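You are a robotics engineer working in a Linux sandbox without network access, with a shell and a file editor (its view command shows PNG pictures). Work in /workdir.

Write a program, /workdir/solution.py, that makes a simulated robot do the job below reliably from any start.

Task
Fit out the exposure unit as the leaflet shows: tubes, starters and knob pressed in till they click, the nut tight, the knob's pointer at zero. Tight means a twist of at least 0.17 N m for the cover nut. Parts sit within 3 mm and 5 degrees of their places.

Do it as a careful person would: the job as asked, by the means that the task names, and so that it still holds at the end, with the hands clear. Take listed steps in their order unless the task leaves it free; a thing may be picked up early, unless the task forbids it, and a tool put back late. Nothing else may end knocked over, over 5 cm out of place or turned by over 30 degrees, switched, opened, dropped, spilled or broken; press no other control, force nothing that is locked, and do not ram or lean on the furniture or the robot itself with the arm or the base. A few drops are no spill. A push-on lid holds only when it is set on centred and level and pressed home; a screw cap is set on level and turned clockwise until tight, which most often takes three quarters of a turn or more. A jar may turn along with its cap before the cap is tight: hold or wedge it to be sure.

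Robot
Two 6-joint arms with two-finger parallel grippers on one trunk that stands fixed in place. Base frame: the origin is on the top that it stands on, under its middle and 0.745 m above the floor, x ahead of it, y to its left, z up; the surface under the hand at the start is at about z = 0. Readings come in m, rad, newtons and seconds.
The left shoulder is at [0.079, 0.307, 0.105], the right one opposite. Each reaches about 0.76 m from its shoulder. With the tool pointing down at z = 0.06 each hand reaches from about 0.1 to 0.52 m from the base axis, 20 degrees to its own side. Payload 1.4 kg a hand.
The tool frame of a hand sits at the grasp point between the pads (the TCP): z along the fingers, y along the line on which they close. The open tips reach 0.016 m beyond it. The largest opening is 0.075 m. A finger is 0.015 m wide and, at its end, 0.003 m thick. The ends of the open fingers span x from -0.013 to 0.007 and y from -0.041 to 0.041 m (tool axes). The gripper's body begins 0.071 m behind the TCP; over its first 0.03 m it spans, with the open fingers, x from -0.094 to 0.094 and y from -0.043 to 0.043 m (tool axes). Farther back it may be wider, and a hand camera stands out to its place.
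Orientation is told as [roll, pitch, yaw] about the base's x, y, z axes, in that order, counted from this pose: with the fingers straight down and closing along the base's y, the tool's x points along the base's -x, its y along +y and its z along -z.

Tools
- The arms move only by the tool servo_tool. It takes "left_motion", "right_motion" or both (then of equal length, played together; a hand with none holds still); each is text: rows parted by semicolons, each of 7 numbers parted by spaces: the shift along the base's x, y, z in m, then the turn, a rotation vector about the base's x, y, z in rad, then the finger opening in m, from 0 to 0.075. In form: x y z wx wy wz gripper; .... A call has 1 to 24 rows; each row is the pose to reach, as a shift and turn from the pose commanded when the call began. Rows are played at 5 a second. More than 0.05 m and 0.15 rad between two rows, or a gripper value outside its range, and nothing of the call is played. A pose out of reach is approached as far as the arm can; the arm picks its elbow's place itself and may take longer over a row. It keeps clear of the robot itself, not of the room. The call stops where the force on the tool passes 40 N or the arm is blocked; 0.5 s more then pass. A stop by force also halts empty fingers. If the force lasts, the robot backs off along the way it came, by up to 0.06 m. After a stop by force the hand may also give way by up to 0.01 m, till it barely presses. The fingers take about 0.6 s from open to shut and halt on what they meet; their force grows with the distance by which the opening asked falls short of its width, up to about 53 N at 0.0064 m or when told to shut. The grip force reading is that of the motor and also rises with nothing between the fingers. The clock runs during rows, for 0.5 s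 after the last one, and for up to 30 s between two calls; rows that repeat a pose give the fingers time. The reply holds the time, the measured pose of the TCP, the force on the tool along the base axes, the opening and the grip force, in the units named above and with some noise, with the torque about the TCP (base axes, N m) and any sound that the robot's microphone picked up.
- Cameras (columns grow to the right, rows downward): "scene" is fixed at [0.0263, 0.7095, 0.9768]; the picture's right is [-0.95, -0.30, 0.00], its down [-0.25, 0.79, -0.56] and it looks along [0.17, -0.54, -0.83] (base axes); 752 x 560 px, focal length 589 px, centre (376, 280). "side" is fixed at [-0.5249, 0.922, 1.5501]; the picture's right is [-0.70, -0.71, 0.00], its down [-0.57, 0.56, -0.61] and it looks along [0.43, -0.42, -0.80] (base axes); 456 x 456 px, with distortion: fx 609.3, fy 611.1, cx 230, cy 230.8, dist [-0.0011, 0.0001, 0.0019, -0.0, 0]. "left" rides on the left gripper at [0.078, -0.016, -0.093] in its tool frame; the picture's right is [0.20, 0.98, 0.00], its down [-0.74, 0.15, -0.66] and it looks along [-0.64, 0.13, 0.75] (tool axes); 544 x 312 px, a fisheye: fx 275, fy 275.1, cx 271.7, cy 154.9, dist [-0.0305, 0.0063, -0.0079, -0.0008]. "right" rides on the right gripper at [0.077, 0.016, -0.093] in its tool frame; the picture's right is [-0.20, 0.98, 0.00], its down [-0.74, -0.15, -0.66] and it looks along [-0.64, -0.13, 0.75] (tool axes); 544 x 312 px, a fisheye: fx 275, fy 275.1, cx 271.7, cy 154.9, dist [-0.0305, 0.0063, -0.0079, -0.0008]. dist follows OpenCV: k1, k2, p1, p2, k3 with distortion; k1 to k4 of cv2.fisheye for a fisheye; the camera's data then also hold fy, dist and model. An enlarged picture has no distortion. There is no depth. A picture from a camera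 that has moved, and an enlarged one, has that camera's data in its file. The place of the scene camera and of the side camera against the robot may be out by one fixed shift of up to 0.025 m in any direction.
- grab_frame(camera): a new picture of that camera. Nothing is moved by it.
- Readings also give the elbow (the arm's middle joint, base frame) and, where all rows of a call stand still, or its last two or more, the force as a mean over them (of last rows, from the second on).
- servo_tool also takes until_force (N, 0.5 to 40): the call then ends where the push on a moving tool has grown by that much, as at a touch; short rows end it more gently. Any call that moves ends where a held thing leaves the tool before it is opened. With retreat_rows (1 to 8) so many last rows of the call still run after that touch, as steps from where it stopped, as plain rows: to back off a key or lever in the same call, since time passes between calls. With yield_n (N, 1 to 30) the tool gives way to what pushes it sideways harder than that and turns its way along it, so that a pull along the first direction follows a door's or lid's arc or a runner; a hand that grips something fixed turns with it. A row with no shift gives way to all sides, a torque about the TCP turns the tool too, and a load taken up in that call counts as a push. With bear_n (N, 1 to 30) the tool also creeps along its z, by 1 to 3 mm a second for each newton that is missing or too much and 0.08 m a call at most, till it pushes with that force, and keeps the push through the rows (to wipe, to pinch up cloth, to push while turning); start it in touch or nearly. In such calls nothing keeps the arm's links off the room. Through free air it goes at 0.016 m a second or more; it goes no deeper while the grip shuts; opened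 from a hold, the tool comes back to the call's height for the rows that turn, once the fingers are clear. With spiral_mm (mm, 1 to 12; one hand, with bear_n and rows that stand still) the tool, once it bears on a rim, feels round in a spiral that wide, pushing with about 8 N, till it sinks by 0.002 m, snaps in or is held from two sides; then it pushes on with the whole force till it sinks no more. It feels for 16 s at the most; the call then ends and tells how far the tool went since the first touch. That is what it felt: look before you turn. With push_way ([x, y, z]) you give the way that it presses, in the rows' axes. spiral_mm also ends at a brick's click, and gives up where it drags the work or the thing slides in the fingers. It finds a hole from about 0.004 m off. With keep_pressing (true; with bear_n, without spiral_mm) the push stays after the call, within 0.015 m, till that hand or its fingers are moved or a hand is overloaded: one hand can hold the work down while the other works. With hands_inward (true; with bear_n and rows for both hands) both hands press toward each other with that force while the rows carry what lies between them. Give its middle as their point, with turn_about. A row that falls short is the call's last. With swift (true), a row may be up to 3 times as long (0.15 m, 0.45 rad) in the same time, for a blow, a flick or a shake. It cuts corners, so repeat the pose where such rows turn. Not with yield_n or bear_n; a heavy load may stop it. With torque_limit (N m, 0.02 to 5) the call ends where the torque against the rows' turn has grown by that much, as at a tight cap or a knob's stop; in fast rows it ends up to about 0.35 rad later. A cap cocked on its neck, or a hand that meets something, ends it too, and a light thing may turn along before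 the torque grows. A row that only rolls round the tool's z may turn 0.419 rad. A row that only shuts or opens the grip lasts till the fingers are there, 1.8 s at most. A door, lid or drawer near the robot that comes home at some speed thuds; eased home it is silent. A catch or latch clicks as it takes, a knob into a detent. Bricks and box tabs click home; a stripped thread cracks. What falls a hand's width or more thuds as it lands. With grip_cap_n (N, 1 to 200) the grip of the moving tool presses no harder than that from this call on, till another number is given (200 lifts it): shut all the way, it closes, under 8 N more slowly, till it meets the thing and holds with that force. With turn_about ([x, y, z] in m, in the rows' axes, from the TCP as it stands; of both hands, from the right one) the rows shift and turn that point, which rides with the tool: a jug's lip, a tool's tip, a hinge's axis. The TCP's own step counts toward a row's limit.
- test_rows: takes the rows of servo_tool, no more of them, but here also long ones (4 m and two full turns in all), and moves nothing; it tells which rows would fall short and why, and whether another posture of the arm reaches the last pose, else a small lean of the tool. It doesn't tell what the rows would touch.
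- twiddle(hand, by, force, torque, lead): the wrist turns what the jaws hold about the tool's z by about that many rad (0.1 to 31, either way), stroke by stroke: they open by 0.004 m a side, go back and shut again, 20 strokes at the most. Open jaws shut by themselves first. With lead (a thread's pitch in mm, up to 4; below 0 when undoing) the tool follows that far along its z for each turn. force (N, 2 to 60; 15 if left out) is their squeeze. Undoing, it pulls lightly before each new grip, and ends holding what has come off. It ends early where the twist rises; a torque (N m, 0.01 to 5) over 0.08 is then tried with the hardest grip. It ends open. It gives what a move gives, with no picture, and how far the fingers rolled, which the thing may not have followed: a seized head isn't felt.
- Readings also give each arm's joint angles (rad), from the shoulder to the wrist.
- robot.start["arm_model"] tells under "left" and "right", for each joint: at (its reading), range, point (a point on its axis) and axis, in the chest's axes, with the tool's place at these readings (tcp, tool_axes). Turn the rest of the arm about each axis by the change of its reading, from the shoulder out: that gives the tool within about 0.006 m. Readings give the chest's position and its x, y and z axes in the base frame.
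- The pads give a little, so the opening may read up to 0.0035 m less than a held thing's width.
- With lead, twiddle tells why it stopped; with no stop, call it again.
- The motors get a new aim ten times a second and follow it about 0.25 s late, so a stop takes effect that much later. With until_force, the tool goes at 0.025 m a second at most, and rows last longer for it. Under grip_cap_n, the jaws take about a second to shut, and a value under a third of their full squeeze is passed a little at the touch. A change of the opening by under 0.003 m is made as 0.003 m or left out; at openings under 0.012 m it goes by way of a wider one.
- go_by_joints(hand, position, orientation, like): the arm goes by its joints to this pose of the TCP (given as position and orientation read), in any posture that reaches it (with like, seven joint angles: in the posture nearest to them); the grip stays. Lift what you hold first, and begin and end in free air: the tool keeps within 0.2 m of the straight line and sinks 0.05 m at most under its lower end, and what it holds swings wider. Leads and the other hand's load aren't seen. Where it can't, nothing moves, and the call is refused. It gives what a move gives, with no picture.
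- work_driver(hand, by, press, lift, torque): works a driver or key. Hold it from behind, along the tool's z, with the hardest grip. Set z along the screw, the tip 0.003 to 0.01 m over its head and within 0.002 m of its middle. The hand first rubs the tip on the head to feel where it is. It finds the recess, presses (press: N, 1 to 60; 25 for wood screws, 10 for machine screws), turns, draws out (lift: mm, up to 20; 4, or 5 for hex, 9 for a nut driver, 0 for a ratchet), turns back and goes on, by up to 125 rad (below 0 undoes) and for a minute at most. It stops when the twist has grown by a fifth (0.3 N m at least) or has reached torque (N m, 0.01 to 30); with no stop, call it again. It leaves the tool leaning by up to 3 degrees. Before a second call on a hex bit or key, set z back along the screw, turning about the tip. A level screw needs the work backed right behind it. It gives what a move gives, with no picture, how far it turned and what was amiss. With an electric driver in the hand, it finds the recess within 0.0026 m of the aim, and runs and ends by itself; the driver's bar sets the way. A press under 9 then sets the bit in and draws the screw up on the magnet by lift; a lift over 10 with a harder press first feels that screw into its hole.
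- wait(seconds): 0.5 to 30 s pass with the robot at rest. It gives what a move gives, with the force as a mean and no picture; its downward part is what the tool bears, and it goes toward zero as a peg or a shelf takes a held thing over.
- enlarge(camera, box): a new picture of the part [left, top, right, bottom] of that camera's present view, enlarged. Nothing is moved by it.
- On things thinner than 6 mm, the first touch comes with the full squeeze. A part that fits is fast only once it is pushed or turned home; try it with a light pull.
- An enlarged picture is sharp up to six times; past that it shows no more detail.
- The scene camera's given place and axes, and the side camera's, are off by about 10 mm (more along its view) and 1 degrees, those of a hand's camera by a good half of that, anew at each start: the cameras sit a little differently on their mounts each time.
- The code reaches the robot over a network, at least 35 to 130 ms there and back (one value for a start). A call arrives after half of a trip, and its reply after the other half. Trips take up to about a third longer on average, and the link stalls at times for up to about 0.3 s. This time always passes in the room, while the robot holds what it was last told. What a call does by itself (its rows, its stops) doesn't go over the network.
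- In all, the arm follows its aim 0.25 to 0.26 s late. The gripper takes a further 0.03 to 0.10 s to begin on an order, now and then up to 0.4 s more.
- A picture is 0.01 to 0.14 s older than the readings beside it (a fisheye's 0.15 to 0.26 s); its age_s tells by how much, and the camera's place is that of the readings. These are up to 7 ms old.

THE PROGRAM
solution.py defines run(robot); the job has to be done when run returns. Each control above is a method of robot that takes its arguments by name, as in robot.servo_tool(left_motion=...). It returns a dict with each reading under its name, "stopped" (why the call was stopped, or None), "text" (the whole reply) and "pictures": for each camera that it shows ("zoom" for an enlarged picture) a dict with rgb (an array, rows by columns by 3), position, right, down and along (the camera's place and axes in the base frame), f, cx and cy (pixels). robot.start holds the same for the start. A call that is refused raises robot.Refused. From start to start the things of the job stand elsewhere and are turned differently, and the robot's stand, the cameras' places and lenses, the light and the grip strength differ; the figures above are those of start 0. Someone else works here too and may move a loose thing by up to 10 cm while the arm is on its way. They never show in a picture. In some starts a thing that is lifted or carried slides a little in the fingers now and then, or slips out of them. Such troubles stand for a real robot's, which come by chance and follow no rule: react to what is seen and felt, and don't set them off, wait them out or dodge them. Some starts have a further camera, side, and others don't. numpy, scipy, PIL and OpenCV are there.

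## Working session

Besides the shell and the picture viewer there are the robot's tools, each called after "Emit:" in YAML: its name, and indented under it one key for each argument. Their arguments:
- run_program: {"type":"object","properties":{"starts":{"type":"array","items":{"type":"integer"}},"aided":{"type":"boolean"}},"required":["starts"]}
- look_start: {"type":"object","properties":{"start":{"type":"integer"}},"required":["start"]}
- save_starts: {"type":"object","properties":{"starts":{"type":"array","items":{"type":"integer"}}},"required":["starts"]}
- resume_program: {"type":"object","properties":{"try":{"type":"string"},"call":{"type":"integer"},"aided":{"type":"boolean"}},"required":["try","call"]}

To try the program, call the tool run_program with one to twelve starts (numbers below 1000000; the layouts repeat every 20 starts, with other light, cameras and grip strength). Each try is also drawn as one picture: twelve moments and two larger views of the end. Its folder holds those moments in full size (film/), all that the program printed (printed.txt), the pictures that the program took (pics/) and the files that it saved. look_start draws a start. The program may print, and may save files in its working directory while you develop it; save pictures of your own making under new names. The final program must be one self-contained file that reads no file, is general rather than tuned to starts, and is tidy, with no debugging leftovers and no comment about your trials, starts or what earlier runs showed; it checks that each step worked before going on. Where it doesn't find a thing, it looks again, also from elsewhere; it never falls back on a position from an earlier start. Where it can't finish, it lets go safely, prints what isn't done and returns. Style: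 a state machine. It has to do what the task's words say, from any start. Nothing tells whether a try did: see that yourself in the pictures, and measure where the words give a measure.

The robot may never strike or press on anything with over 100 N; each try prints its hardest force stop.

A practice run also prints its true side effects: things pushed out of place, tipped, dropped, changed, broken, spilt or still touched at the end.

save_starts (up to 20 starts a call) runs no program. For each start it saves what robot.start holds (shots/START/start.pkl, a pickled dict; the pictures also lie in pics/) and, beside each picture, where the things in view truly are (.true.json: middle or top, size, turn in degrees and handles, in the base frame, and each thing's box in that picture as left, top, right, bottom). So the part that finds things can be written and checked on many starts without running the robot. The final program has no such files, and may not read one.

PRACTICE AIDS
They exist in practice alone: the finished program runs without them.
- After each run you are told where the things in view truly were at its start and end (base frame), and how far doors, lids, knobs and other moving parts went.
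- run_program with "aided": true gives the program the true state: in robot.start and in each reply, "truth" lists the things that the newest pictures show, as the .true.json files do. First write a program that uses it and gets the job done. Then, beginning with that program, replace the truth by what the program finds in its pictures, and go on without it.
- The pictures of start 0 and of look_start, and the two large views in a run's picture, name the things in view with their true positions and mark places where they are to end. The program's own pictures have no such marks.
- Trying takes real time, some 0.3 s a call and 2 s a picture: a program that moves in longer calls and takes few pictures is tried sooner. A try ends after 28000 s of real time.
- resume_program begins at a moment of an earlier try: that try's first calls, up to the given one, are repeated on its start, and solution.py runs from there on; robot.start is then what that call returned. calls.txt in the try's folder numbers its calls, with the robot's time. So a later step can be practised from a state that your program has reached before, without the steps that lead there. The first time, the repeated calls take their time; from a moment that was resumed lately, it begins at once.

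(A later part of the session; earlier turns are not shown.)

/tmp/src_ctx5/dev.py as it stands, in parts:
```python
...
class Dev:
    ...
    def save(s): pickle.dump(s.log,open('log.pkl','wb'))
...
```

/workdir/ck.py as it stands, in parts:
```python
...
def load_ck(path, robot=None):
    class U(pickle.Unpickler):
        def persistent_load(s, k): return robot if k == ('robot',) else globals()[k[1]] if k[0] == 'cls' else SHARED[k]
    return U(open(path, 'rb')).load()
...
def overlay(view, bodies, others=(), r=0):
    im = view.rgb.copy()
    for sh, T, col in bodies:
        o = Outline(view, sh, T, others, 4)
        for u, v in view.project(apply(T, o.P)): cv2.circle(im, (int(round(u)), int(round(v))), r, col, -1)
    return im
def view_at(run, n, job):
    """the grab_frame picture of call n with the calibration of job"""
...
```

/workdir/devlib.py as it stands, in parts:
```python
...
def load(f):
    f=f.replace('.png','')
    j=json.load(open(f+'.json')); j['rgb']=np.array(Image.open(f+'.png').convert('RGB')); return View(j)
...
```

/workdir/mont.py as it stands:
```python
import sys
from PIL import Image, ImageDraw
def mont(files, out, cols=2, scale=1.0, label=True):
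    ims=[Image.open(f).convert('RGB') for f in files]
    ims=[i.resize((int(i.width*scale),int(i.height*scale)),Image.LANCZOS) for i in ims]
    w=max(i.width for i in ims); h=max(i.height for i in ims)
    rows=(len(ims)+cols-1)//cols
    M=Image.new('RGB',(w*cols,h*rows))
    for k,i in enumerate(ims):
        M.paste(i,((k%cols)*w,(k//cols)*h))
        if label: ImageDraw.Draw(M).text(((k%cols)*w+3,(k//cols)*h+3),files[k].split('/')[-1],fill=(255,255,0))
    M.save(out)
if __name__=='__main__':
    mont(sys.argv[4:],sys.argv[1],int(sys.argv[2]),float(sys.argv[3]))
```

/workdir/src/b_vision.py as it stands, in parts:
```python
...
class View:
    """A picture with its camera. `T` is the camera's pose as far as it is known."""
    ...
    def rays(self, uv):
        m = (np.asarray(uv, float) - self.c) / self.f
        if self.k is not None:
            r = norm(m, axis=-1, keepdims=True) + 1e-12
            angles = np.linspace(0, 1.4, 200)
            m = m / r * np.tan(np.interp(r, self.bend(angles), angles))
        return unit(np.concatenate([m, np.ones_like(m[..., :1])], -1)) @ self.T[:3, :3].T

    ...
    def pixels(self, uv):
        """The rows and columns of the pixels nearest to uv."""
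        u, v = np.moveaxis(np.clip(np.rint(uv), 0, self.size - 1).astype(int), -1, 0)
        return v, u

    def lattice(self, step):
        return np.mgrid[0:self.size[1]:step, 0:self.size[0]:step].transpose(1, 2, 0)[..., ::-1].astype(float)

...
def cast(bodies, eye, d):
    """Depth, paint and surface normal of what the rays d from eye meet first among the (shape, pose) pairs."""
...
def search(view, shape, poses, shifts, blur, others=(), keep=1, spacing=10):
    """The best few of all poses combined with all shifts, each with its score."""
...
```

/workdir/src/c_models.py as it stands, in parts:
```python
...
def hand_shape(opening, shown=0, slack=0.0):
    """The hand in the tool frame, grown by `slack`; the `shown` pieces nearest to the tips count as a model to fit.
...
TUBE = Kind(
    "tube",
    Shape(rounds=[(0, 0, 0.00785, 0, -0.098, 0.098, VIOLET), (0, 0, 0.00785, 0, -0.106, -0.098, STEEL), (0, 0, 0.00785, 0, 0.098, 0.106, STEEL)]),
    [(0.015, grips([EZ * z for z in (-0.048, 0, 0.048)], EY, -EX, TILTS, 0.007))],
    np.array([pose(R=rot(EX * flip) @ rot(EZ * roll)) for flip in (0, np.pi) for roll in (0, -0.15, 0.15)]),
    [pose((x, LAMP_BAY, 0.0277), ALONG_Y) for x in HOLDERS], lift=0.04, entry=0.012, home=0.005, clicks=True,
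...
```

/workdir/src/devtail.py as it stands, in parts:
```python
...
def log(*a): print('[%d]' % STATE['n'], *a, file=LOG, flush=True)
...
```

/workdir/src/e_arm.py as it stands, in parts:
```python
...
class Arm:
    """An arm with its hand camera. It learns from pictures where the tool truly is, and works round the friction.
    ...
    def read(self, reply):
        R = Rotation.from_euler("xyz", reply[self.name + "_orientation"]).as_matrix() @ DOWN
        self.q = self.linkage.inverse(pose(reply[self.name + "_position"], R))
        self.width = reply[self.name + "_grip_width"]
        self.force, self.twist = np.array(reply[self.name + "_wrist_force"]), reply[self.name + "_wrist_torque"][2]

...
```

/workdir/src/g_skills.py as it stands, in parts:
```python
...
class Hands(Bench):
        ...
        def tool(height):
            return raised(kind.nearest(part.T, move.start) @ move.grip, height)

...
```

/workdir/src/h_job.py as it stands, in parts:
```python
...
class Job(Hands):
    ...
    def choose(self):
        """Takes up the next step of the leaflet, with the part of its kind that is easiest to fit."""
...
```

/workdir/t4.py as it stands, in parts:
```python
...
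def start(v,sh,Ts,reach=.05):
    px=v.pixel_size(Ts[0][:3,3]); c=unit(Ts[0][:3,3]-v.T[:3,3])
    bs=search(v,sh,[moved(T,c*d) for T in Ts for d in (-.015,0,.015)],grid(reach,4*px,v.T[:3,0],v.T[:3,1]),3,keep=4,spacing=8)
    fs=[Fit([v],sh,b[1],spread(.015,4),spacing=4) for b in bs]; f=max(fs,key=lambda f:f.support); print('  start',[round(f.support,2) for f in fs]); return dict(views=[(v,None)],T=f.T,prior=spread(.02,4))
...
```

```bash
cd /workdir; python3 - <<'E'
import re,glob
for f in sorted(glob.glob('runs/01[13]_*/log.txt')):
    for l in open(f):
        m=re.search(r'HOLD.*grip \(([^)]*)\)\(([^)]*)\)',l)
        if m:
            a=[abs(float(x)) for x in m.group(1).split()]; b=[abs(float(x)) for x in m.group(2).split()]
            if max(a)>3.5 or max(b)>3.5: print(f[5:16],l.strip()[:170])
E
cat > /tmp/wb.py <<'E'
exec(open('/workdir/ck.py').read())
class R: pass
for s in range(20):
    st=pickle.load(open(f'/workdir/shots/{s}/start.pkl','rb')); r=R(); r.start=st; out=[]
    for n in ('left','right'):
        a=Arm(r,n,[]); v=View(st['pictures'][n]); v.T=a.tool@a.mount
        uv=v.lattice(3).reshape(-1,2); hit=np.isfinite(cast([(hand_shape(a.width,slack=-0.002),a.tool)],v.T[:3,3],v.rays(uv))[0])
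        px=v.rgb[v.pixels(uv[hit])].astype(float); px=px[px.mean(1)<np.percentile(px.mean(1),80)]; m=px.mean(0); l=np.log(m)
        out.append('%4d %s r %.3f b %.3f  p85 %d'%(len(px),m.round(),l[0]-l[1],l[2]-l[1],np.percentile(v.rgb[...,1],85)))
    print(s,' | '.join(out))
E
python3 /tmp/wb.py
```

```text
011_start1/ [147]   HOLD  grip (-2.1 0.3 0.5)(-0.5 16.0 -0.1) truth-est (1.0 0.8 2.8) yaw 130.0 tilt 90
013_start19 [444]   HOLD (7.0 10.7 24.0)(5.2 -0.0 0.3) grip (-3.3 -0.1 -0.8)(0.3 3.8 -0.1) truth-est (1.0 15.3 0.3) yaw 91.0 tilt 6
013_start4/ [294]   HOLD (1.3 13.4 22.6)(7.6 0.0 0.2) grip (3.2 0.4 5.3)(-0.3 4.6 0.1) truth-est (-0.3 13.6 1.7) yaw 90.0 tilt 9
013_start4/ [303]   HOLD (0.3 14.3 34.5)(11.9 0.0 -0.2) grip (11.6 0.1 17.4)(-0.1 16.3 -0.1) truth-est (-0.3 -0.3 -0.2) yaw 90.0 tilt 12
013_start4/ [305]   HOLD (0.3 4.0 19.6)(2.3 0.0 -0.4) grip (11.6 0.0 17.4)(-0.0 16.3 -0.1) truth-est (0.7 -0.0 -0.3) yaw 90.0 tilt 3
013_start4/ [409]   HOLD (-1.4 0.0 38.1)(-0.5 0.8 -0.0) grip (-1.1 0.0 -3.8)(-0.1 1.4 0.0) truth-est (0.4 -0.0 0.4) yaw 167.0 tilt 1
013_start6/ [409]   HOLD (146.2 -303.4 30.0)(-0.0 0.0 0.0) grip (4.0 -0.1 -1.8)(0.2 -1.8 0.0) truth-est (-0.2 0.4 0.5) yaw -122.0 tilt 1
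013_start7/ [330]   HOLD  grip (2.0 -0.3 1.2)(0.2 -9.5 0.0) truth-est (-1.0 2.2 1.1) yaw 36.0 tilt 90
0 2518 [43. 42. 40.] r 0.032 b -0.054  p85 164 | 2521 [36. 34. 31.] r 0.059 b -0.097  p85 135
1 2523 [44. 44. 41.] r 0.006 b -0.068  p85 157 | 2521 [38. 39. 36.] r -0.027 b -0.067  p85 155
2 2527 [50. 48. 46.] r 0.039 b -0.042  p85 150 | 2514 [39. 37. 34.] r 0.041 b -0.091  p85 149
3 2525 [50. 49. 47.] r 0.015 b -0.036  p85 176 | 2518 [34. 33. 31.] r 0.034 b -0.074  p85 129
4 2526 [49. 49. 49.] r 0.000 b 0.009  p85 159 | 2512 [41. 40. 39.] r 0.022 b -0.011  p85 145
5 2521 [41. 40. 37.] r 0.031 b -0.086  p85 151 | 2522 [39. 37. 33.] r 0.058 b -0.122  p85 132
6 2523 [47. 51. 50.] r -0.077 b -0.010  p85 172 | 2520 [31. 34. 36.] r -0.069 b 0.072  p85 145
7 2527 [48. 47. 45.] r 0.024 b -0.049  p85 161 | 2522 [39. 37. 34.] r 0.064 b -0.089  p85 140
8 2527 [57. 56. 54.] r 0.024 b -0.029  p85 178 | 2515 [44. 44. 42.] r 0.014 b -0.034  p85 171
9 2526 [46. 47. 46.] r -0.030 b -0.019  p85 149 | 2516 [41. 41. 39.] r 0.009 b -0.040  p85 138
10 2527 [55. 52. 48.] r 0.050 b -0.073  p85 169 | 2521 [68. 65. 60.] r 0.047 b -0.085  p85 181
11 2523 [55. 55. 54.] r -0.001 b -0.016  p85 188 | 2522 [44. 41. 37.] r 0.068 b -0.103  p85 139
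12 2525 [42. 39. 36.] r 0.059 b -0.086  p85 130 | 2523 [44. 42. 39.] r 0.045 b -0.082  p85 157
13 2523 [34. 32. 29.] r 0.058 b -0.116  p85 122 | 2522 [44. 42. 37.] r 0.056 b -0.122  p85 149
14 2521 [46. 46. 45.] r 0.007 b -0.014  p85 171 | 2521 [46. 44. 42.] r 0.042 b -0.051  p85 171
15 2525 [47. 45. 44.] r 0.047 b -0.022  p85 128 | 2517 [36. 35. 34.] r 0.031 b -0.041  p85 146
16 2523 [55. 53. 49.] r 0.046 b -0.077  p85 181 | 2521 [49. 48. 42.] r 0.038 b -0.125  p85 165
17 2525 [39. 39. 38.] r 0.017 b -0.014  p85 135 | 2520 [34. 33. 32.] r 0.018 b -0.045  p85 132
18 2526 [42. 39. 36.] r 0.069 b -0.081  p85 138 | 2522 [39. 35. 31.] r 0.093 b -0.124  p85 131
19 2525 [38. 37. 35.] r 0.032 b -0.049  p85 138 | 2521 [42. 40. 36.] r 0.039 b -0.116  p85 143
```

```bash
cd /workdir; cat > gs.py <<'E'
import re,glob,sys
for f in sorted(sum([glob.glob(f'runs/{p}*/log.txt') for p in sys.argv[2:]],[])):
    kind=None;st=None;hold=home=''
    for l in open(f):
        m=re.search(r'STATE (\w+) t \d+ cpu \d+ ?(.*)',l)
        if m:
            st=m.group(1)
            if st=='fetch': kind=' '.join(m.group(2).split(' cost')[0].split()); z=l.split(' z ')[-1].strip()
        if 'HOLD' in l: hold=l.split('HOLD')[1].split('grip')[0]+l.split('truth-est')[-1].split('yaw')[0]
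        if ' home ' in l: home=l.split('->')[1].split(' in')[0]
        if 'GROPE' in l and st=='seat' and sys.argv[1] in kind: print(f[5:16],l.split()[0],kind,'|',hold,'|',home,'|',l.split('GROPE')[1].strip())
E
python3 gs.py nut 011 012 013; python3 gs.py cover 011 012 013; python3 gs.py knob 011 012 013
```

```text
011_start0/ [238] nut right |  (3.1 -5.9 10.8)(9.7 6.6 0.0)  (-0.1 -0.1 0.2)  |  (-0.3 0.1 -0.3)(-0.6 -0.2 0.1) | (3.8 1.5 11.0)(1.0 -0.8 0.0) F [2.7 1.4 5.5]
011_start0/ [250] nut right |  (-5.5 0.5 13.0)(0.0 -11.4 -0.0)  (0.5 0.5 -0.0)  |  (0.9 -0.3 1.5)(-0.2 -0.3 0.2) | (-0.1 -0.1 6.0)(0.3 0.1 -0.0) F [1.6 3.6 1.4]
011_start1/ [241] nut right |  (-1.0 -7.3 11.8)(11.7 0.3 0.0)  (-0.0 0.3 0.2)  |  (0.5 -0.2 -0.2)(-0.7 0.1 -0.0) | (0.7 0.4 6.7)(0.5 -0.2 0.0) F [1.2 0.8 8.2]
011_start2/ [308] nut left |  (3.4 1.7 17.7)(-0.3 11.8 0.0)  (0.6 0.3 -0.7)  |  (0.2 0.0 -0.2)(0.2 0.2 0.2) | (3.3 0.7 11.0)(-0.1 -1.4 -0.0) F [0.9 0.3 8.4]
011_start2/ [320] nut left |  (2.9 1.7 18.1)(-6.3 9.7 -0.0)  (0.1 0.3 -0.1)  |  (-0.3 -0.4 0.4)(-0.1 0.6 0.9) | (3.3 0.5 10.9)(-0.4 -0.6 -0.0) F [-0.9 -1.4  8.7]
011_start2/ [330] nut left |  (5.1 -2.0 18.1)(5.8 9.5 -0.0)  (0.9 0.0 -0.1)  |  (-0.9 0.2 -0.7)(0.3 0.4 -0.1) | (4.8 -1.7 11.0)(-1.1 -0.9 0.0) F [1.1 0.4 8.8]
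011_start2/ [342] nut left |  (4.7 1.3 15.5)(-0.1 11.6 0.0)  (0.3 -0.3 -0.5)  |  (-0.6 -0.2 -0.5)(0.5 0.1 -1.5) | (5.0 -0.7 11.3)(-0.7 -1.2 0.0) F [-1.4 -0.3  6.5]
011_start2/ [382] nut left |  (-0.5 -5.9 18.3)(11.3 -0.8 0.0)  (0.5 -0.1 -0.3)  |  (0.2 0.8 -0.6)(0.5 0.7 0.1) | (-1.1 -5.3 10.7)(-1.0 -0.4 0.0) F [ 0.  -1.   8.1]
011_start2/ [395] nut left |  (3.8 1.4 18.0)(-6.6 9.8 0.0)  (0.2 -0.4 0.0)  |  (-0.5 0.1 0.0)(0.3 0.6 0.7) | (0.1 -0.0 6.0)(-0.3 0.4 0.0) F [-0.6 -1.4  8.2]
011_start3/ [413] nut left |  (3.9 4.6 16.1)(-10.4 5.4 0.0)  (0.1 0.4 -0.1)  |  (-0.5 -0.3 -0.2)(-0.0 0.5 -0.2) | (0.1 -0.0 6.2)(-0.6 0.2 -0.0) F [4.  0.3 3.3]
013_start12 [543] nut right |  (-3.9 0.9 16.6)(-6.1 -9.8 -0.0)  (0.9 0.1 0.4)  |  (0.6 -0.2 1.0)(0.7 -0.1 -0.4) | (0.1 -0.2 5.3)(0.1 0.5 -0.0) F [3.1 3.8 3.4]
013_start4/ [594] nut left |  (-3.6 2.7 11.7)(-5.3 -9.7 -0.0)  (0.6 0.3 -0.7)  |  (0.5 0.1 -0.4)(0.2 -0.1 -0.4) | (-1.0 -0.6 6.2)(-0.2 -0.4 -0.0) F [ 3.6 -0.5  2.9]
013_start6/ [604] nut left |  (3.7 -1.7 17.1)(6.3 10.2 -0.0)  (0.3 -0.3 -0.1)  |  (-0.2 -0.3 -1.3)(-0.3 0.2 -0.2) | (-1.3 -0.1 6.5)(-0.3 -0.5 -0.0) F [-2.5  2.6  5.3]
013_start7/ [568] nut left |  (-4.4 2.0 12.0)(-5.2 -10.1 0.0)  (0.4 0.0 -0.0)  |  (0.5 -0.6 1.4)(-0.0 0.3 -0.8) | (5.8 -1.8 11.6)(-1.4 -1.0 -0.0) F [ 4.4 -2.6  3.2]
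013_start7/ [579] nut left |  (-4.4 -1.1 12.8)(0.4 -12.0 0.0)  (-0.6 0.1 0.2)  |  (-0.2 0.2 -1.1)(-0.7 0.6 1.0) | (6.1 1.0 11.5)(-0.4 -1.4 0.0) F [ 3.3 -3.4  2.4]
013_start7/ [591] nut left |  (-2.5 3.5 10.8)(-5.3 -9.9 0.0)  (-0.5 -0.5 0.2)  |  (0.6 -0.1 -0.1)(0.2 -0.2 -0.5) | (3.8 -4.2 11.6)(-1.4 -1.2 0.0) F [ 4.3 -3.9  3.7]
013_start7/ [634] nut right |  (3.9 0.9 16.5)(-5.7 10.2 -0.0)  (0.1 0.1 -0.5)  |  (-0.3 0.5 0.2)(-0.4 -0.0 1.4) | (0.4 -0.2 6.3)(0.1 -0.6 0.0) F [-3.9 -1.8 -0.1]
011_start0/ [211] timer cover right |  (-1.2 -3.7 18.7)(7.0 0.8 -0.4)  (0.2 -0.3 0.3)  |  (-0.0 -0.3 -0.1)(-0.2 -0.2 -0.1) | (0.9 -1.1 2.1)(0.1 -0.4 -0.2) F [0.1 0.4 0.1]
011_start1/ [215] timer cover right |  (-1.4 -5.7 18.8)(7.2 0.7 -0.2)  (0.4 -0.3 0.2)  |  (0.5 0.4 1.0)(-0.1 -0.2 -0.2) | (0.1 0.4 0.0)(0.3 -0.1 0.1) F [0.2 0.2 0.1]
011_start2/ [275] timer cover right |  (-0.9 -3.2 17.8)(7.3 0.6 0.1)  (-0.1 0.2 0.2)  |  (-0.1 0.7 -1.1)(-0.4 -0.1 -0.2) | (0.7 -0.9 4.1)(0.1 -0.7 0.0) F [2.  2.4 0.2]
011_start2/ [279] timer cover right |  (-0.9 -3.2 17.8)(7.3 0.6 0.1)  (-0.1 0.2 0.2)  |  (-0.1 0.7 -1.1)(-0.4 -0.1 -0.2) | (0.2 0.3 0.9)(0.4 0.0 0.1) F [3.1 2.2 0.6]
011_start3/ [274] timer cover left |  (0.6 2.7 17.7)(-7.0 0.7 -0.1)  (0.4 0.3 0.3)  |  (-0.6 -0.1 -0.3)(0.3 0.1 -0.1) | (-0.3 0.4 -0.5)(-0.0 0.0 -0.2) F [ 0.1 -1.4  4.4]
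013_start12 [517] timer cover right |  (-0.2 -4.4 21.1)(7.5 0.3 0.4)  (0.2 0.4 -0.1)  |  (-0.3 0.9 -1.9)(-0.4 0.3 -0.2) | (0.1 -0.3 -0.2)(0.1 0.1 0.0) F [ 3.2  3.1 -0.2]
013_start4/ [568] timer cover left |  (0.2 3.7 19.2)(-6.7 0.5 -0.1)  (-0.2 0.3 -0.2)  |  (0.4 0.5 0.3)(-0.1 -0.3 0.1) | (-0.1 -0.1 0.3)(-0.1 -0.0 0.0) F [ 3.4 -2.2  1.1]
013_start6/ [573] timer cover left |  (0.1 3.7 22.0)(-7.3 0.1 0.1)  (-0.1 0.3 0.0)  |  (-0.1 0.3 1.9)(-0.2 -0.1 -0.1) | (-0.3 0.6 0.3)(-0.3 0.0 -0.0) F [ 0.  -1.3  1.5]
013_start7/ [451] timer cover right |  (-1.3 -4.5 20.1)(7.3 1.0 -0.3)  (0.3 -0.5 -0.1)  |  (0.4 0.2 0.1)(-0.3 -0.1 0.2) | (-2.0 6.3 18.7)(2.7 -1.5 0.6) F [2.5 2.7 6.9]
013_start7/ [462] timer cover right |  (0.0 -2.0 22.9)(7.9 0.6 -0.0)  (-0.0 -0.0 0.1)  |  (0.4 0.3 -0.7)(-0.2 -0.1 -0.3) | (-0.3 5.7 18.3)(2.6 -1.4 0.5) F [2.3 1.8 7.6]
013_start7/ [473] timer cover right |  (-0.0 -3.7 21.8)(7.6 0.5 0.0)  (0.0 -0.3 0.2)  |  (0.0 0.4 -0.2)(-0.1 0.2 0.1) | (0.2 6.2 22.4)(2.5 -1.9 0.4) F [1.8 2.1 7.7]
013_start7/ [484] timer cover right |  (2.3 -1.6 23.3)(3.4 1.9 0.0)  (-1.3 -0.4 -0.3)  |  (-0.9 0.3 -0.6)(-0.1 0.2 0.2) | (-0.8 2.4 18.8)(1.2 -1.6 0.3) F [2.4 1.7 6.7]
013_start7/ [521] timer cover right |  (0.1 -5.0 22.7)(8.0 0.4 0.1)  (-0.1 0.0 0.3)  |  (-0.0 0.8 1.1)(-0.5 -0.4 -0.1) | (0.8 4.9 20.9)(2.7 -2.1 0.2) F [3.  3.2 7.5]
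013_start7/ [532] timer cover right |  (1.2 3.0 28.4)(-6.3 -0.9 -0.2)  (-0.2 -0.0 0.6)  |  (-0.3 -0.2 -0.5)(0.3 -0.2 0.1) | (-0.0 -0.2 0.8)(-0.2 -0.1 -0.0) F [ 0.2 -1.   0.6]
011_start0/ [457] knob right |  (1.4 -6.6 13.4)(9.7 5.6 -0.2)  (-0.4 -0.4 0.6)  |  (-0.4 0.3 1.0)(0.1 0.3 -0.3) | (0.9 -0.4 0.7)(-0.3 -0.5 0.3) F [-0.6 -0.1  4. ]
011_start1/ [455] knob right |  (-3.6 1.2 11.3)(-5.9 -10.3 -0.3)  (-0.4 -0.2 2.7)  |  (0.1 -0.5 -0.2)(-0.5 0.2 -0.3) | (0.1 -0.1 0.6)(0.3 -0.3 -0.2) F [ 1.8 -1.1  1.7]
011_start2/ [621] knob right |  (0.9 -4.8 9.6)(12.5 0.5 0.2)  (0.1 0.8 -0.6)  |  (-0.3 0.0 -0.7)(-0.9 0.2 0.4) | (2.0 -2.2 10.3)(0.5 -0.8 -0.7) F [3.  1.2 6.9]
011_start2/ [632] knob right |  (5.2 -1.6 19.4)(6.7 9.9 0.1)  (-0.2 1.6 -0.4)  |  (0.1 0.5 0.9)(-0.1 -0.4 0.0) | (2.8 -2.2 10.7)(0.5 -1.0 -0.7) F [2.8 0.2 6.1]
011_start2/ [644] knob right |  (-3.7 -2.6 11.1)(5.1 -9.8 -0.6)  (-0.3 1.6 -1.1)  |  (-0.4 -0.2 1.0)(0.5 -0.5 0.5) | (-4.2 -0.7 10.6)(0.6 0.3 -0.2) F [1.2 0.8 6. ]
011_start2/ [655] knob right |  (-3.3 -2.6 13.0)(5.6 -9.9 -0.2)  (0.3 1.6 -1.0)  |  (-0.9 0.2 1.9)(0.4 -0.5 0.2) | (-0.7 -0.5 3.7)(0.6 -0.4 0.2) F [1.1 1.5 1.1]
011_start3/ [638] knob right |  (-3.0 -7.1 10.1)(4.7 -9.7 -0.8)  (1.0 1.1 -1.1)  |  (-0.2 0.4 2.3)(0.8 1.0 -0.1) | (-0.8 4.6 10.5)(1.7 -0.4 0.3) F [1.6 2.5 6.1]
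011_start3/ [647] knob right |  (4.1 -1.5 14.0)(6.0 10.2 0.3)  (0.9 0.5 -1.0)  |  (0.1 -1.0 0.8)(-0.0 0.2 -0.3) | (2.0 -0.1 10.8)(0.8 -1.1 -0.3) F [1.7 1.8 6.1]
011_start3/ [659] knob right |  (-4.3 -7.5 9.7)(9.4 -5.1 0.0)  (0.3 1.5 -0.7)  |  (0.2 1.3 -0.3)(-0.1 0.2 0.0) | (-0.8 -1.6 2.6)(-0.4 -0.1 0.1) F [2.4 3.2 5. ]
013_start4/ [747] knob right |  (-2.8 0.9 9.5)(-0.6 -12.9 -0.2)  (-0.2 0.1 0.5)  |  (-0.1 0.9 -0.2)(0.2 1.5 -0.0) | (4.3 0.3 9.1)(0.7 -1.6 -0.3) F [2.2 2.2 6. ]
013_start4/ [759] knob right |  (-3.2 2.0 13.1)(-6.5 -11.6 0.3)  (-0.8 -0.0 0.9)  |  (-0.6 0.2 1.7)(0.6 1.2 -0.3) | (4.6 -3.7 9.3)(0.0 -1.2 -0.3) F [3.5 1.8 4.4]
013_start4/ [769] knob right |  (-3.5 -1.1 11.9)(-0.3 -12.9 0.4)  (-0.5 0.1 1.1)  |  (-0.2 0.1 0.9)(-0.1 1.2 -0.2) | (4.7 0.6 9.5)(1.1 -1.5 -0.4) F [2.6 1.7 5.1]
013_start4/ [782] knob right |  (5.5 -0.1 16.9)(6.5 9.4 0.7)  (0.5 0.1 0.1)  |  (-0.3 0.2 0.2)(-0.0 -0.2 0.6) | (0.0 -1.0 1.6)(0.1 -0.2 -0.0) F [0.3 0.9 1.3]
013_start6/ [743] knob left |  (4.2 0.3 12.7)(0.4 11.5 0.3)  (-0.2 -0.3 0.3)  |  (0.2 -0.1 0.6)(-0.3 0.3 0.3) | (-0.7 -0.1 0.9)(-0.1 0.1 -0.4) F [-1.4 -0.4  5.3]
013_start7/ [768] knob right |  (5.0 -1.2 14.9)(-0.4 11.5 -0.2)  (0.0 0.2 0.1)  |  (-0.5 0.3 -0.6)(0.0 0.3 0.0) | (-0.9 0.4 1.2)(0.2 0.1 0.2) F [-0.6  0.6  7.6]
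```

```bash
cd /workdir; python3 gs.py starter 013 | cut -d'|' -f1,3,4;  python3 gs.py tube 013_start4 013_start6 013_start7 013_start12 013_start5| cut -d'|' -f1,2,4; python3 gs.py pane 013| cut -d'|' -f1,2,4; python3 gs.py refl 013| cut -d'|' -f1,2,4
```

```text
013_start12 [270] starter right |  (-1.0 -1.1 0.6)(-1.0 -1.5 -0.3) | (0.1 -0.3 1.3)(0.3 0.2 0.0) F [3.4 1.4 3.1]
013_start12 [319] starter right |  (-0.3 0.0 -0.1)(0.4 -1.0 1.0) | (0.5 -0.0 0.8)(0.0 0.3 0.0) F [0.6 1.  5. ]
013_start12 [391] starter right |  (0.8 0.2 -0.7)(-0.6 -0.3 0.5) | (0.5 -0.9 0.5)(0.3 -0.4 -0.0) F [-1.5  0.4  5.2]
013_start12 [466] starter right |  (-1.4 -1.1 0.1)(-0.8 -0.2 0.1) | (0.4 0.6 6.6)(0.4 -0.8 0.0) F [-4.2 -3.3  1.5]
013_start12 [480] starter right |  (-0.7 -0.2 -1.4)(-0.9 -0.8 -1.4) | (0.1 0.8 1.8)(0.2 -0.5 -0.0) F [-4.2 -5.  -0.1]
013_start4/ [359] starter right |  (-0.6 -0.0 1.1)(-0.1 -0.4 0.2) | (0.3 -0.1 0.5)(-0.1 -0.2 0.0) F [0.2 0.1 2.3]
013_start4/ [417] starter right |  (1.3 -1.1 -0.0)(-0.5 -0.7 0.8) | (1.6 -0.1 0.5)(0.1 -0.2 -0.0) F [2.6 3.  3. ]
013_start4/ [466] starter right |  (-0.4 0.3 0.8)(-0.8 -2.2 -0.2) | (-0.3 0.4 0.9)(-0.1 0.2 -0.0) F [1.2 0.2 6.7]
013_start4/ [517] starter right |  (2.3 1.0 0.7)(-0.7 -1.1 -0.9) | (0.1 0.4 2.1)(0.6 0.0 0.0) F [-3.8 -4.  -0.5]
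013_start6/ [365] starter left |  (0.1 0.2 0.5)(-0.4 -1.3 -0.5) | (0.7 0.0 1.0)(0.2 0.1 -0.0) F [ 2.9 -1.3  1.1]
013_start6/ [418] starter right |  (-0.2 -0.2 0.3)(-0.3 -0.1 1.0) | (0.2 0.2 1.2)(-0.3 -0.7 0.0) F [1.7 3.4 4.5]
013_start6/ [469] starter left |  (0.7 0.6 0.7)(0.2 -1.5 -1.8) | (-0.0 0.2 1.6)(-0.3 0.2 0.0) F [ 1.7 -0.2  1.6]
013_start6/ [544] starter left |  (0.8 -0.3 0.8)(-0.6 -1.3 2.0) | (-0.6 0.2 1.1)(-0.4 0.1 -0.0) F [-0.9  0.8  4.8]
013_start7/ [258] starter right |  (0.4 -0.2 -1.1)(-0.3 -1.6 -0.1) | (0.0 -0.1 1.2)(-0.2 -0.0 0.0) F [2.1 1.9 2.1]
013_start7/ [310] starter right |  (0.2 0.1 -1.2)(-0.4 -0.2 2.0) | (0.4 -0.3 1.2)(0.3 -0.4 0.0) F [-0.4 -0.2  1.8]
013_start7/ [363] starter right |  (0.7 0.6 0.2)(0.8 -1.7 -0.6) | (0.7 -0.5 0.9)(-0.2 0.0 0.0) F [3.  1.4 3.6]
013_start7/ [416] starter right |  (0.5 0.2 1.3)(0.1 -1.7 0.1) | (-0.7 -0.4 3.4)(0.8 -0.2 0.0) F [-0.5  0.7  1.7]
013_start12 [144] tube left |  (-0.5 5.0 20.1)(2.3 -0.0 0.2)  (-0.5 -1.0 -0.8)  | (0.8 1.1 1.5)(0.2 -0.0 0.1) F [ 1.2 -2.8  2.3]
013_start12 [174] tube left |  (-1.6 -7.1 20.3)(-2.6 -0.0 -0.1)  (0.6 0.1 -1.0)  | (0.2 -0.2 1.7)(-0.3 -0.0 0.1) F [-3.4  2.5  0.2]
013_start12 [204] tube left |  (0.9 6.7 19.6)(2.5 -0.0 0.3)  (0.1 0.3 -0.3)  | (-0.8 -0.5 1.1)(0.2 -0.0 0.0) F [ 2.4 -2.4  3.6]
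013_start12 [236] tube left |  (-0.2 5.0 20.3)(2.3 -0.0 0.1)  (0.2 1.0 -0.0)  | (0.2 -0.4 0.5)(-0.3 -0.0 0.1) F [ 1.7 -3.1  2.2]
013_start4/ [203] tube left |  (-1.2 5.5 17.4)(2.3 -0.0 0.3)  (0.2 -0.5 -0.1)  | (0.5 -1.1 0.4)(0.0 -0.0 0.1) F [ 0.  -2.   7.9]
013_start4/ [234] tube left |  (-0.2 3.9 21.3)(2.6 0.0 -0.3)  (0.2 0.1 -1.0)  | (-0.1 -0.7 0.7)(0.3 0.0 -0.1) F [ 3.  -1.2  0.9]
013_start4/ [264] tube left |  (-0.9 4.6 19.8)(2.2 0.0 -0.1)  (-0.1 0.4 -0.5)  | (-0.2 -2.4 0.4)(0.0 -0.0 0.1) F [ 2.5 -1.9  7.7]
013_start4/ [296] tube left |  (1.3 13.4 22.6)(7.6 0.0 0.2)  (-0.3 13.6 1.7)  | (2.5 -3.3 12.2)(-0.8 -0.0 0.1) F [-0.2 -2.8 16.1]
013_start4/ [307] tube left |  (0.3 4.0 19.6)(2.3 0.0 -0.4)  (0.7 -0.0 -0.3)  | (-0.2 0.1 0.8)(-0.2 0.0 0.1) F [ 0.8 -0.6  6.3]
013_start6/ [208] tube left |  (-1.6 5.1 20.3)(2.0 -0.0 0.0)  (0.6 -1.1 -1.0)  | (0.2 -0.7 0.6)(0.2 -0.0 -0.1) F [-1.1 -1.8  6.9]
013_start6/ [240] tube left |  (-0.4 5.4 18.3)(2.6 -0.0 0.1)  (0.4 -0.4 -1.0)  | (0.1 0.1 0.4)(0.3 0.0 0.0) F [-1.2 -1.4  9.5]
013_start6/ [277] tube left |  (-1.0 -5.3 18.9)(-2.3 0.0 -0.3)  (-0.0 0.3 -0.6)  | (-0.3 0.3 0.4)(-0.2 0.0 -0.0) F [-0.1  1.2  6.8]
013_start6/ [307] tube left |  (-0.1 4.6 19.1)(2.6 -0.0 -0.1)  (0.1 -0.6 0.2)  | (0.6 1.5 0.6)(0.6 0.0 -0.2) F [ 0.2 -1.1  3.6]
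013_start7/ [134] tube left |  (-0.7 6.4 20.9)(2.6 -0.0 -0.0)  (-0.3 0.6 0.4)  | (-0.1 -1.0 0.6)(-0.0 -0.0 -0.0) F [ 0.7 -3.4  2.5]
013_start7/ [164] tube left |  (-0.3 3.9 18.3)(2.1 -0.0 -0.2)  (0.3 1.1 0.0)  | (-0.2 -1.1 0.7)(0.1 0.0 -0.3) F [ 2.9 -2.9  2.9]
013_start7/ [194] tube left |  (0.8 5.2 20.0)(2.2 -0.0 0.0)  (0.2 0.8 -0.7)  | (-0.6 -0.4 0.7)(0.3 -0.0 0.2) F [ 3.2 -2.6  1.1]
013_start7/ [224] tube left |  (1.2 4.6 17.0)(2.5 -0.0 -0.1)  (-0.2 0.4 0.3)  | (0.2 0.1 0.4)(-0.1 0.0 0.3) F [ 2.1 -3.8  3.2]
013_start4/ [813] pane left |  (-4.3 -3.8 17.0)(-1.3 2.4 0.1)  (0.3 -0.2 -0.0)  | (0.4 1.0 3.1)(0.1 0.1 0.1) F [ 3.4 -1.8 -0.8]
013_start6/ [777] pane left |  (-5.4 2.6 16.5)(1.3 2.2 -0.3)  (0.4 0.4 0.5)  | (-0.7 -0.3 3.0)(0.1 0.2 -0.0) F [ 2.9  1.8 -1.5]
013_start7/ [802] pane left |  (-1.1 3.0 18.7)(0.9 1.8 -0.1)  (0.1 0.0 0.3)  | (0.4 0.4 6.2)(-0.1 -0.3 -0.0) F [ 1.2 -3.7 -1.9]
013_start7/ [811] pane left |  (-0.9 4.1 18.9)(1.1 1.7 0.4)  (0.9 -0.1 0.1)  | (0.6 -0.5 3.4)(-0.1 0.0 -0.0) F [ 2.9 -1.9 -0.2]
013_start12 [118] reflector right |  (4.4 1.6 47.3)(-1.1 -3.4 -0.2)  (-0.4 -0.6 -0.3)  | (-0.0 0.6 0.3)(-0.0 0.1 0.0) F [2.3 4.9 2. ]
013_start19 [119] reflector left |  (5.5 0.1 58.9)(0.1 -4.5 -0.2)  (0.5 -0.1 -0.9)  | (0.4 -0.3 0.5)(0.2 -0.0 -0.2) F [ 0.2 -1.2  2.1]
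013_start4/ [176] reflector left |  (3.7 -0.6 56.0)(0.1 -3.4 -0.0)  (0.3 0.6 -0.0)  | (-0.8 0.3 0.5)(0.1 -0.3 -0.3) F [ 1.8 -0.9  1.6]
013_start6/ [181] reflector left |  (-2.5 -0.3 61.0)(-0.6 4.1 0.3)  (0.5 -0.7 0.0)  | (-1.9 0.7 -0.2)(0.2 0.2 -0.2) F [2.  0.3 2.7]
013_start7/ [107] reflector right |  (-0.7 -1.1 60.9)(0.4 3.8 -0.3)  (0.7 0.1 0.1)  | (-0.6 1.9 0.9)(0.2 0.0 0.1) F [3.  4.4 3.4]
```

```bash
cd /workdir; awk -F'[][]' '$2>=270 && $2<=308' runs/013_start4/log.txt | cut -c1-200; cat > /tmp/v.py <<'E'
exec(open('/workdir/ck.py').read())
run='/workdir/runs/013_start4'
job,_,_=load_ck(sorted(glob.glob(run+'/ck_*choose.pkl'))[0])
a,v=view_at(run,71,job)
Image.fromarray(overlay(v,[(p.kind.shape,p.T,(255,0,255)) for p in job.parts if p.kind is TUBE])).save('/tmp/a.png')
E
python3 /tmp/v.py; python3 mont.py /tmp/m.png 3 0.9 /tmp/a.png $(ls runs/013_start4/f02[789]*tube.jpg runs/013_start4/f030*tube.jpg | sed -n 2,6p)
```

```text
[270] STATE check t 719 cpu 184
[271]   fit f0271_065_unit sup 0.76 n 425 moved (-0.3 -0.4 -0.1)(-0.0 0.0 0.0) pri (1.4 1.2 0.5) post (0.2 0.6 0.2)
[272]   fit f0272_066_tube sup 0.76 n 168 moved (0.1 0.4 0.6)(-0.0 -0.0 -0.0) pri (3.0 3.1 3.0) post (0.1 2.3 0.8)
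[272]  RESULT tube truth-est (-0.0 0.0 0.3) yaw 90.0 tilt 8
[272] STATE choose t 719 cpu 185
[272] STATE fetch t 719 cpu 185 tube left cost 1.1 (-124.0 349.4 11.9) -> (-67.0 41.0 27.7) grip (8.9 -0.0 -49.3) z [-0.     -0.1392 -0.9903]
[276]   fingers left (0.075,) width 0.0750 0.0 moved (-0.7 1.3 -0.3)(-0.1 -0.1 0.4)
[277]   fit f0277_067_tube sup 0.77 n 179 moved (-5.7 -5.9 3.4)(0.2 0.2 2.1) pri (4.4 4.2 4.0) post (0.1 0.4 0.9)
[278]   fingers left (np.float64(0.027),) width 0.0268 0.1 moved (-0.4 0.4 0.6)(0.2 -0.1 0.1)
[279]   slide left (-2.9 -6.8 -28.2)(-0.1 -0.4 1.7) left (0.3 1.1 -1.6)(0.3 -0.3 0.2) F [1.4 2.9 1.5]
[280]   fit f0280_068_tube sup 0.75 n 172 moved (0.6 0.7 0.7)(0.5 -0.0 -0.2) pri (2.3 2.0 0.9) post (0.1 0.4 0.6)
[281]   slide left (0.7 1.6 -21.4)(0.8 -0.4 0.0) left (1.5 1.2 1.1)(0.2 -0.4 -0.1) F [-0.7  0.4  2.2]
[283]   home left (1.6 1.2 1.1)(0.2 -0.4 -0.1) -> (-0.2 -0.7 -0.4)(-0.4 0.2 -0.1) in 2
[284]   fingers left (0, 200) width 0.0144 53.6 moved (0.3 -0.5 0.0)(0.1 -0.1 -0.1)
[285]   slide left (0.0 0.0 40.0)(0.0 0.0 0.0) left (-0.4 -0.0 0.5)(0.0 -0.2 0.1) F [-0.4  0.7 -2.3]
[286]   fit f0286_069_tube sup 0.74 n 115 moved (-0.6 0.3 0.1)(0.5 0.0 0.4) pri (0.9 1.0 1.6) post (0.1 0.3 0.6)
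[286]   HOLD (-60.7 303.4 27.7)(-3.1 0.0 0.0) grip (0.5 0.6 0.3)(-0.4 -0.1 0.0) truth-est (0.7 -19.4 2.6) yaw -90.0 tilt 1
[286] STATE seat t 746 cpu 187
[291]   fit f0291_070_unit sup 0.70 n 441 moved (0.6 0.7 0.0)(0.0 -0.1 -0.1) pri (1.2 1.1 0.6) post (0.3 0.2 0.3)
[292]   fit f0292_071_unit sup 0.67 n 424 moved (0.1 -0.0 -0.0)(0.0 0.0 -0.0) pri (0.3 0.2 0.3) post (0.2 0.1 0.2)
[292]   fit f0292_072_tube sup 0.76 n 113 moved (0.9 -0.4 0.2)(-0.5 0.0 0.6) pri (0.9 1.0 1.6) post (0.2 0.4 0.8)
[292]   HOLD (-1.3 0.2 39.6)(-0.1 0.0 0.3) grip (0.5 0.9 0.3)(-0.6 -0.1 0.0) truth-est (-0.7 18.8 1.7) yaw 90.0 tilt 8
[293]   slide left (1.5 4.4 -17.9)(2.5 0.0 -0.3) left (-1.1 -2.8 -5.5)(-0.5 0.7 -0.4) F [0.3 0.2 4.3]
[294]   fit f0294_073_unit sup 0.68 n 377 moved (-0.1 -0.2 -0.0)(-0.0 0.0 0.0) pri (0.6 0.5 0.4) post (0.2 0.1 0.2)
[294]   fit f0294_074_tube sup 0.65 n 114 moved (-0.1 0.3 -0.5)(1.8 0.0 -0.2) pri (0.9 1.0 1.6) post (0.2 0.4 0.9)
[294]   HOLD (1.3 13.4 22.6)(7.6 0.0 0.2) grip (3.2 0.4 5.3)(-0.3 4.6 0.1) truth-est (-0.3 13.6 1.7) yaw 90.0 tilt 9
[296]   GROPE (2.5 -3.3 12.2)(-0.8 -0.0 0.1) F [-0.2 -2.8 16.1]
[298]   slide left (0.0 0.0 27.8)(0.0 0.0 0.0) left (0.3 -0.3 2.0)(-0.0 0.1 -0.0) F [ 0.7 -0.1 -1.7]
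[302]   fit f0302_075_unit sup 0.72 n 439 moved (-0.3 -0.2 0.1)(0.0 -0.0 -0.0) pri (1.4 1.3 0.6) post (0.3 0.2 0.3)
[303]   fit f0303_076_unit sup 0.75 n 433 moved (0.1 -0.1 0.0)(0.0 0.0 0.0) pri (0.3 0.2 0.3) post (0.1 0.1 0.2)
[303]   fit f0303_077_tube sup 0.33 n 130 moved (-1.6 -0.1 -2.6)(2.0 -0.2 -1.6) pri (0.8 1.0 1.5) post (0.3 0.5 1.1)
[303]   HOLD (0.3 14.3 34.5)(11.9 0.0 -0.2) grip (11.6 0.1 17.4)(-0.1 16.3 -0.1) truth-est (-0.3 -0.3 -0.2) yaw 90.0 tilt 12
[304]   slide left (-0.4 -7.6 -20.2)(-9.5 -0.0 0.2) left (-1.1 0.6 -0.1)(0.1 0.3 0.3) F [ 1.9 -1.2  1.3]
[305]   fit f0305_078_unit sup 0.76 n 461 moved (0.8 0.4 0.3)(-0.0 -0.1 0.1) pri (0.9 0.7 0.6) post (0.2 0.2 0.1)
[305]   fit f0305_079_tube sup 0.84 n 159 moved (-0.0 -0.0 0.0)(-0.0 -0.0 -0.0) pri (0.6 1.0 1.3) post (0.2 0.2 0.5)
[305]   HOLD (0.3 4.0 19.6)(2.3 0.0 -0.4) grip (11.6 0.0 17.4)(-0.0 16.3 -0.1) truth-est (0.7 -0.0 -0.3) yaw 90.0 tilt 3
[306]   TEXT servo_tool {} None ['heard: snap']
[307]   GROPE (-0.2 0.1 0.8)(-0.2 0.0 0.1) F [ 0.8 -0.6  6.3]
[307] STATE press t 799 cpu 194
[308]   PUSH 12 (0.7 -0.7 1.4)(-0.4 0.0 0.1) F [ 0.2 -1.5 18.1]
```

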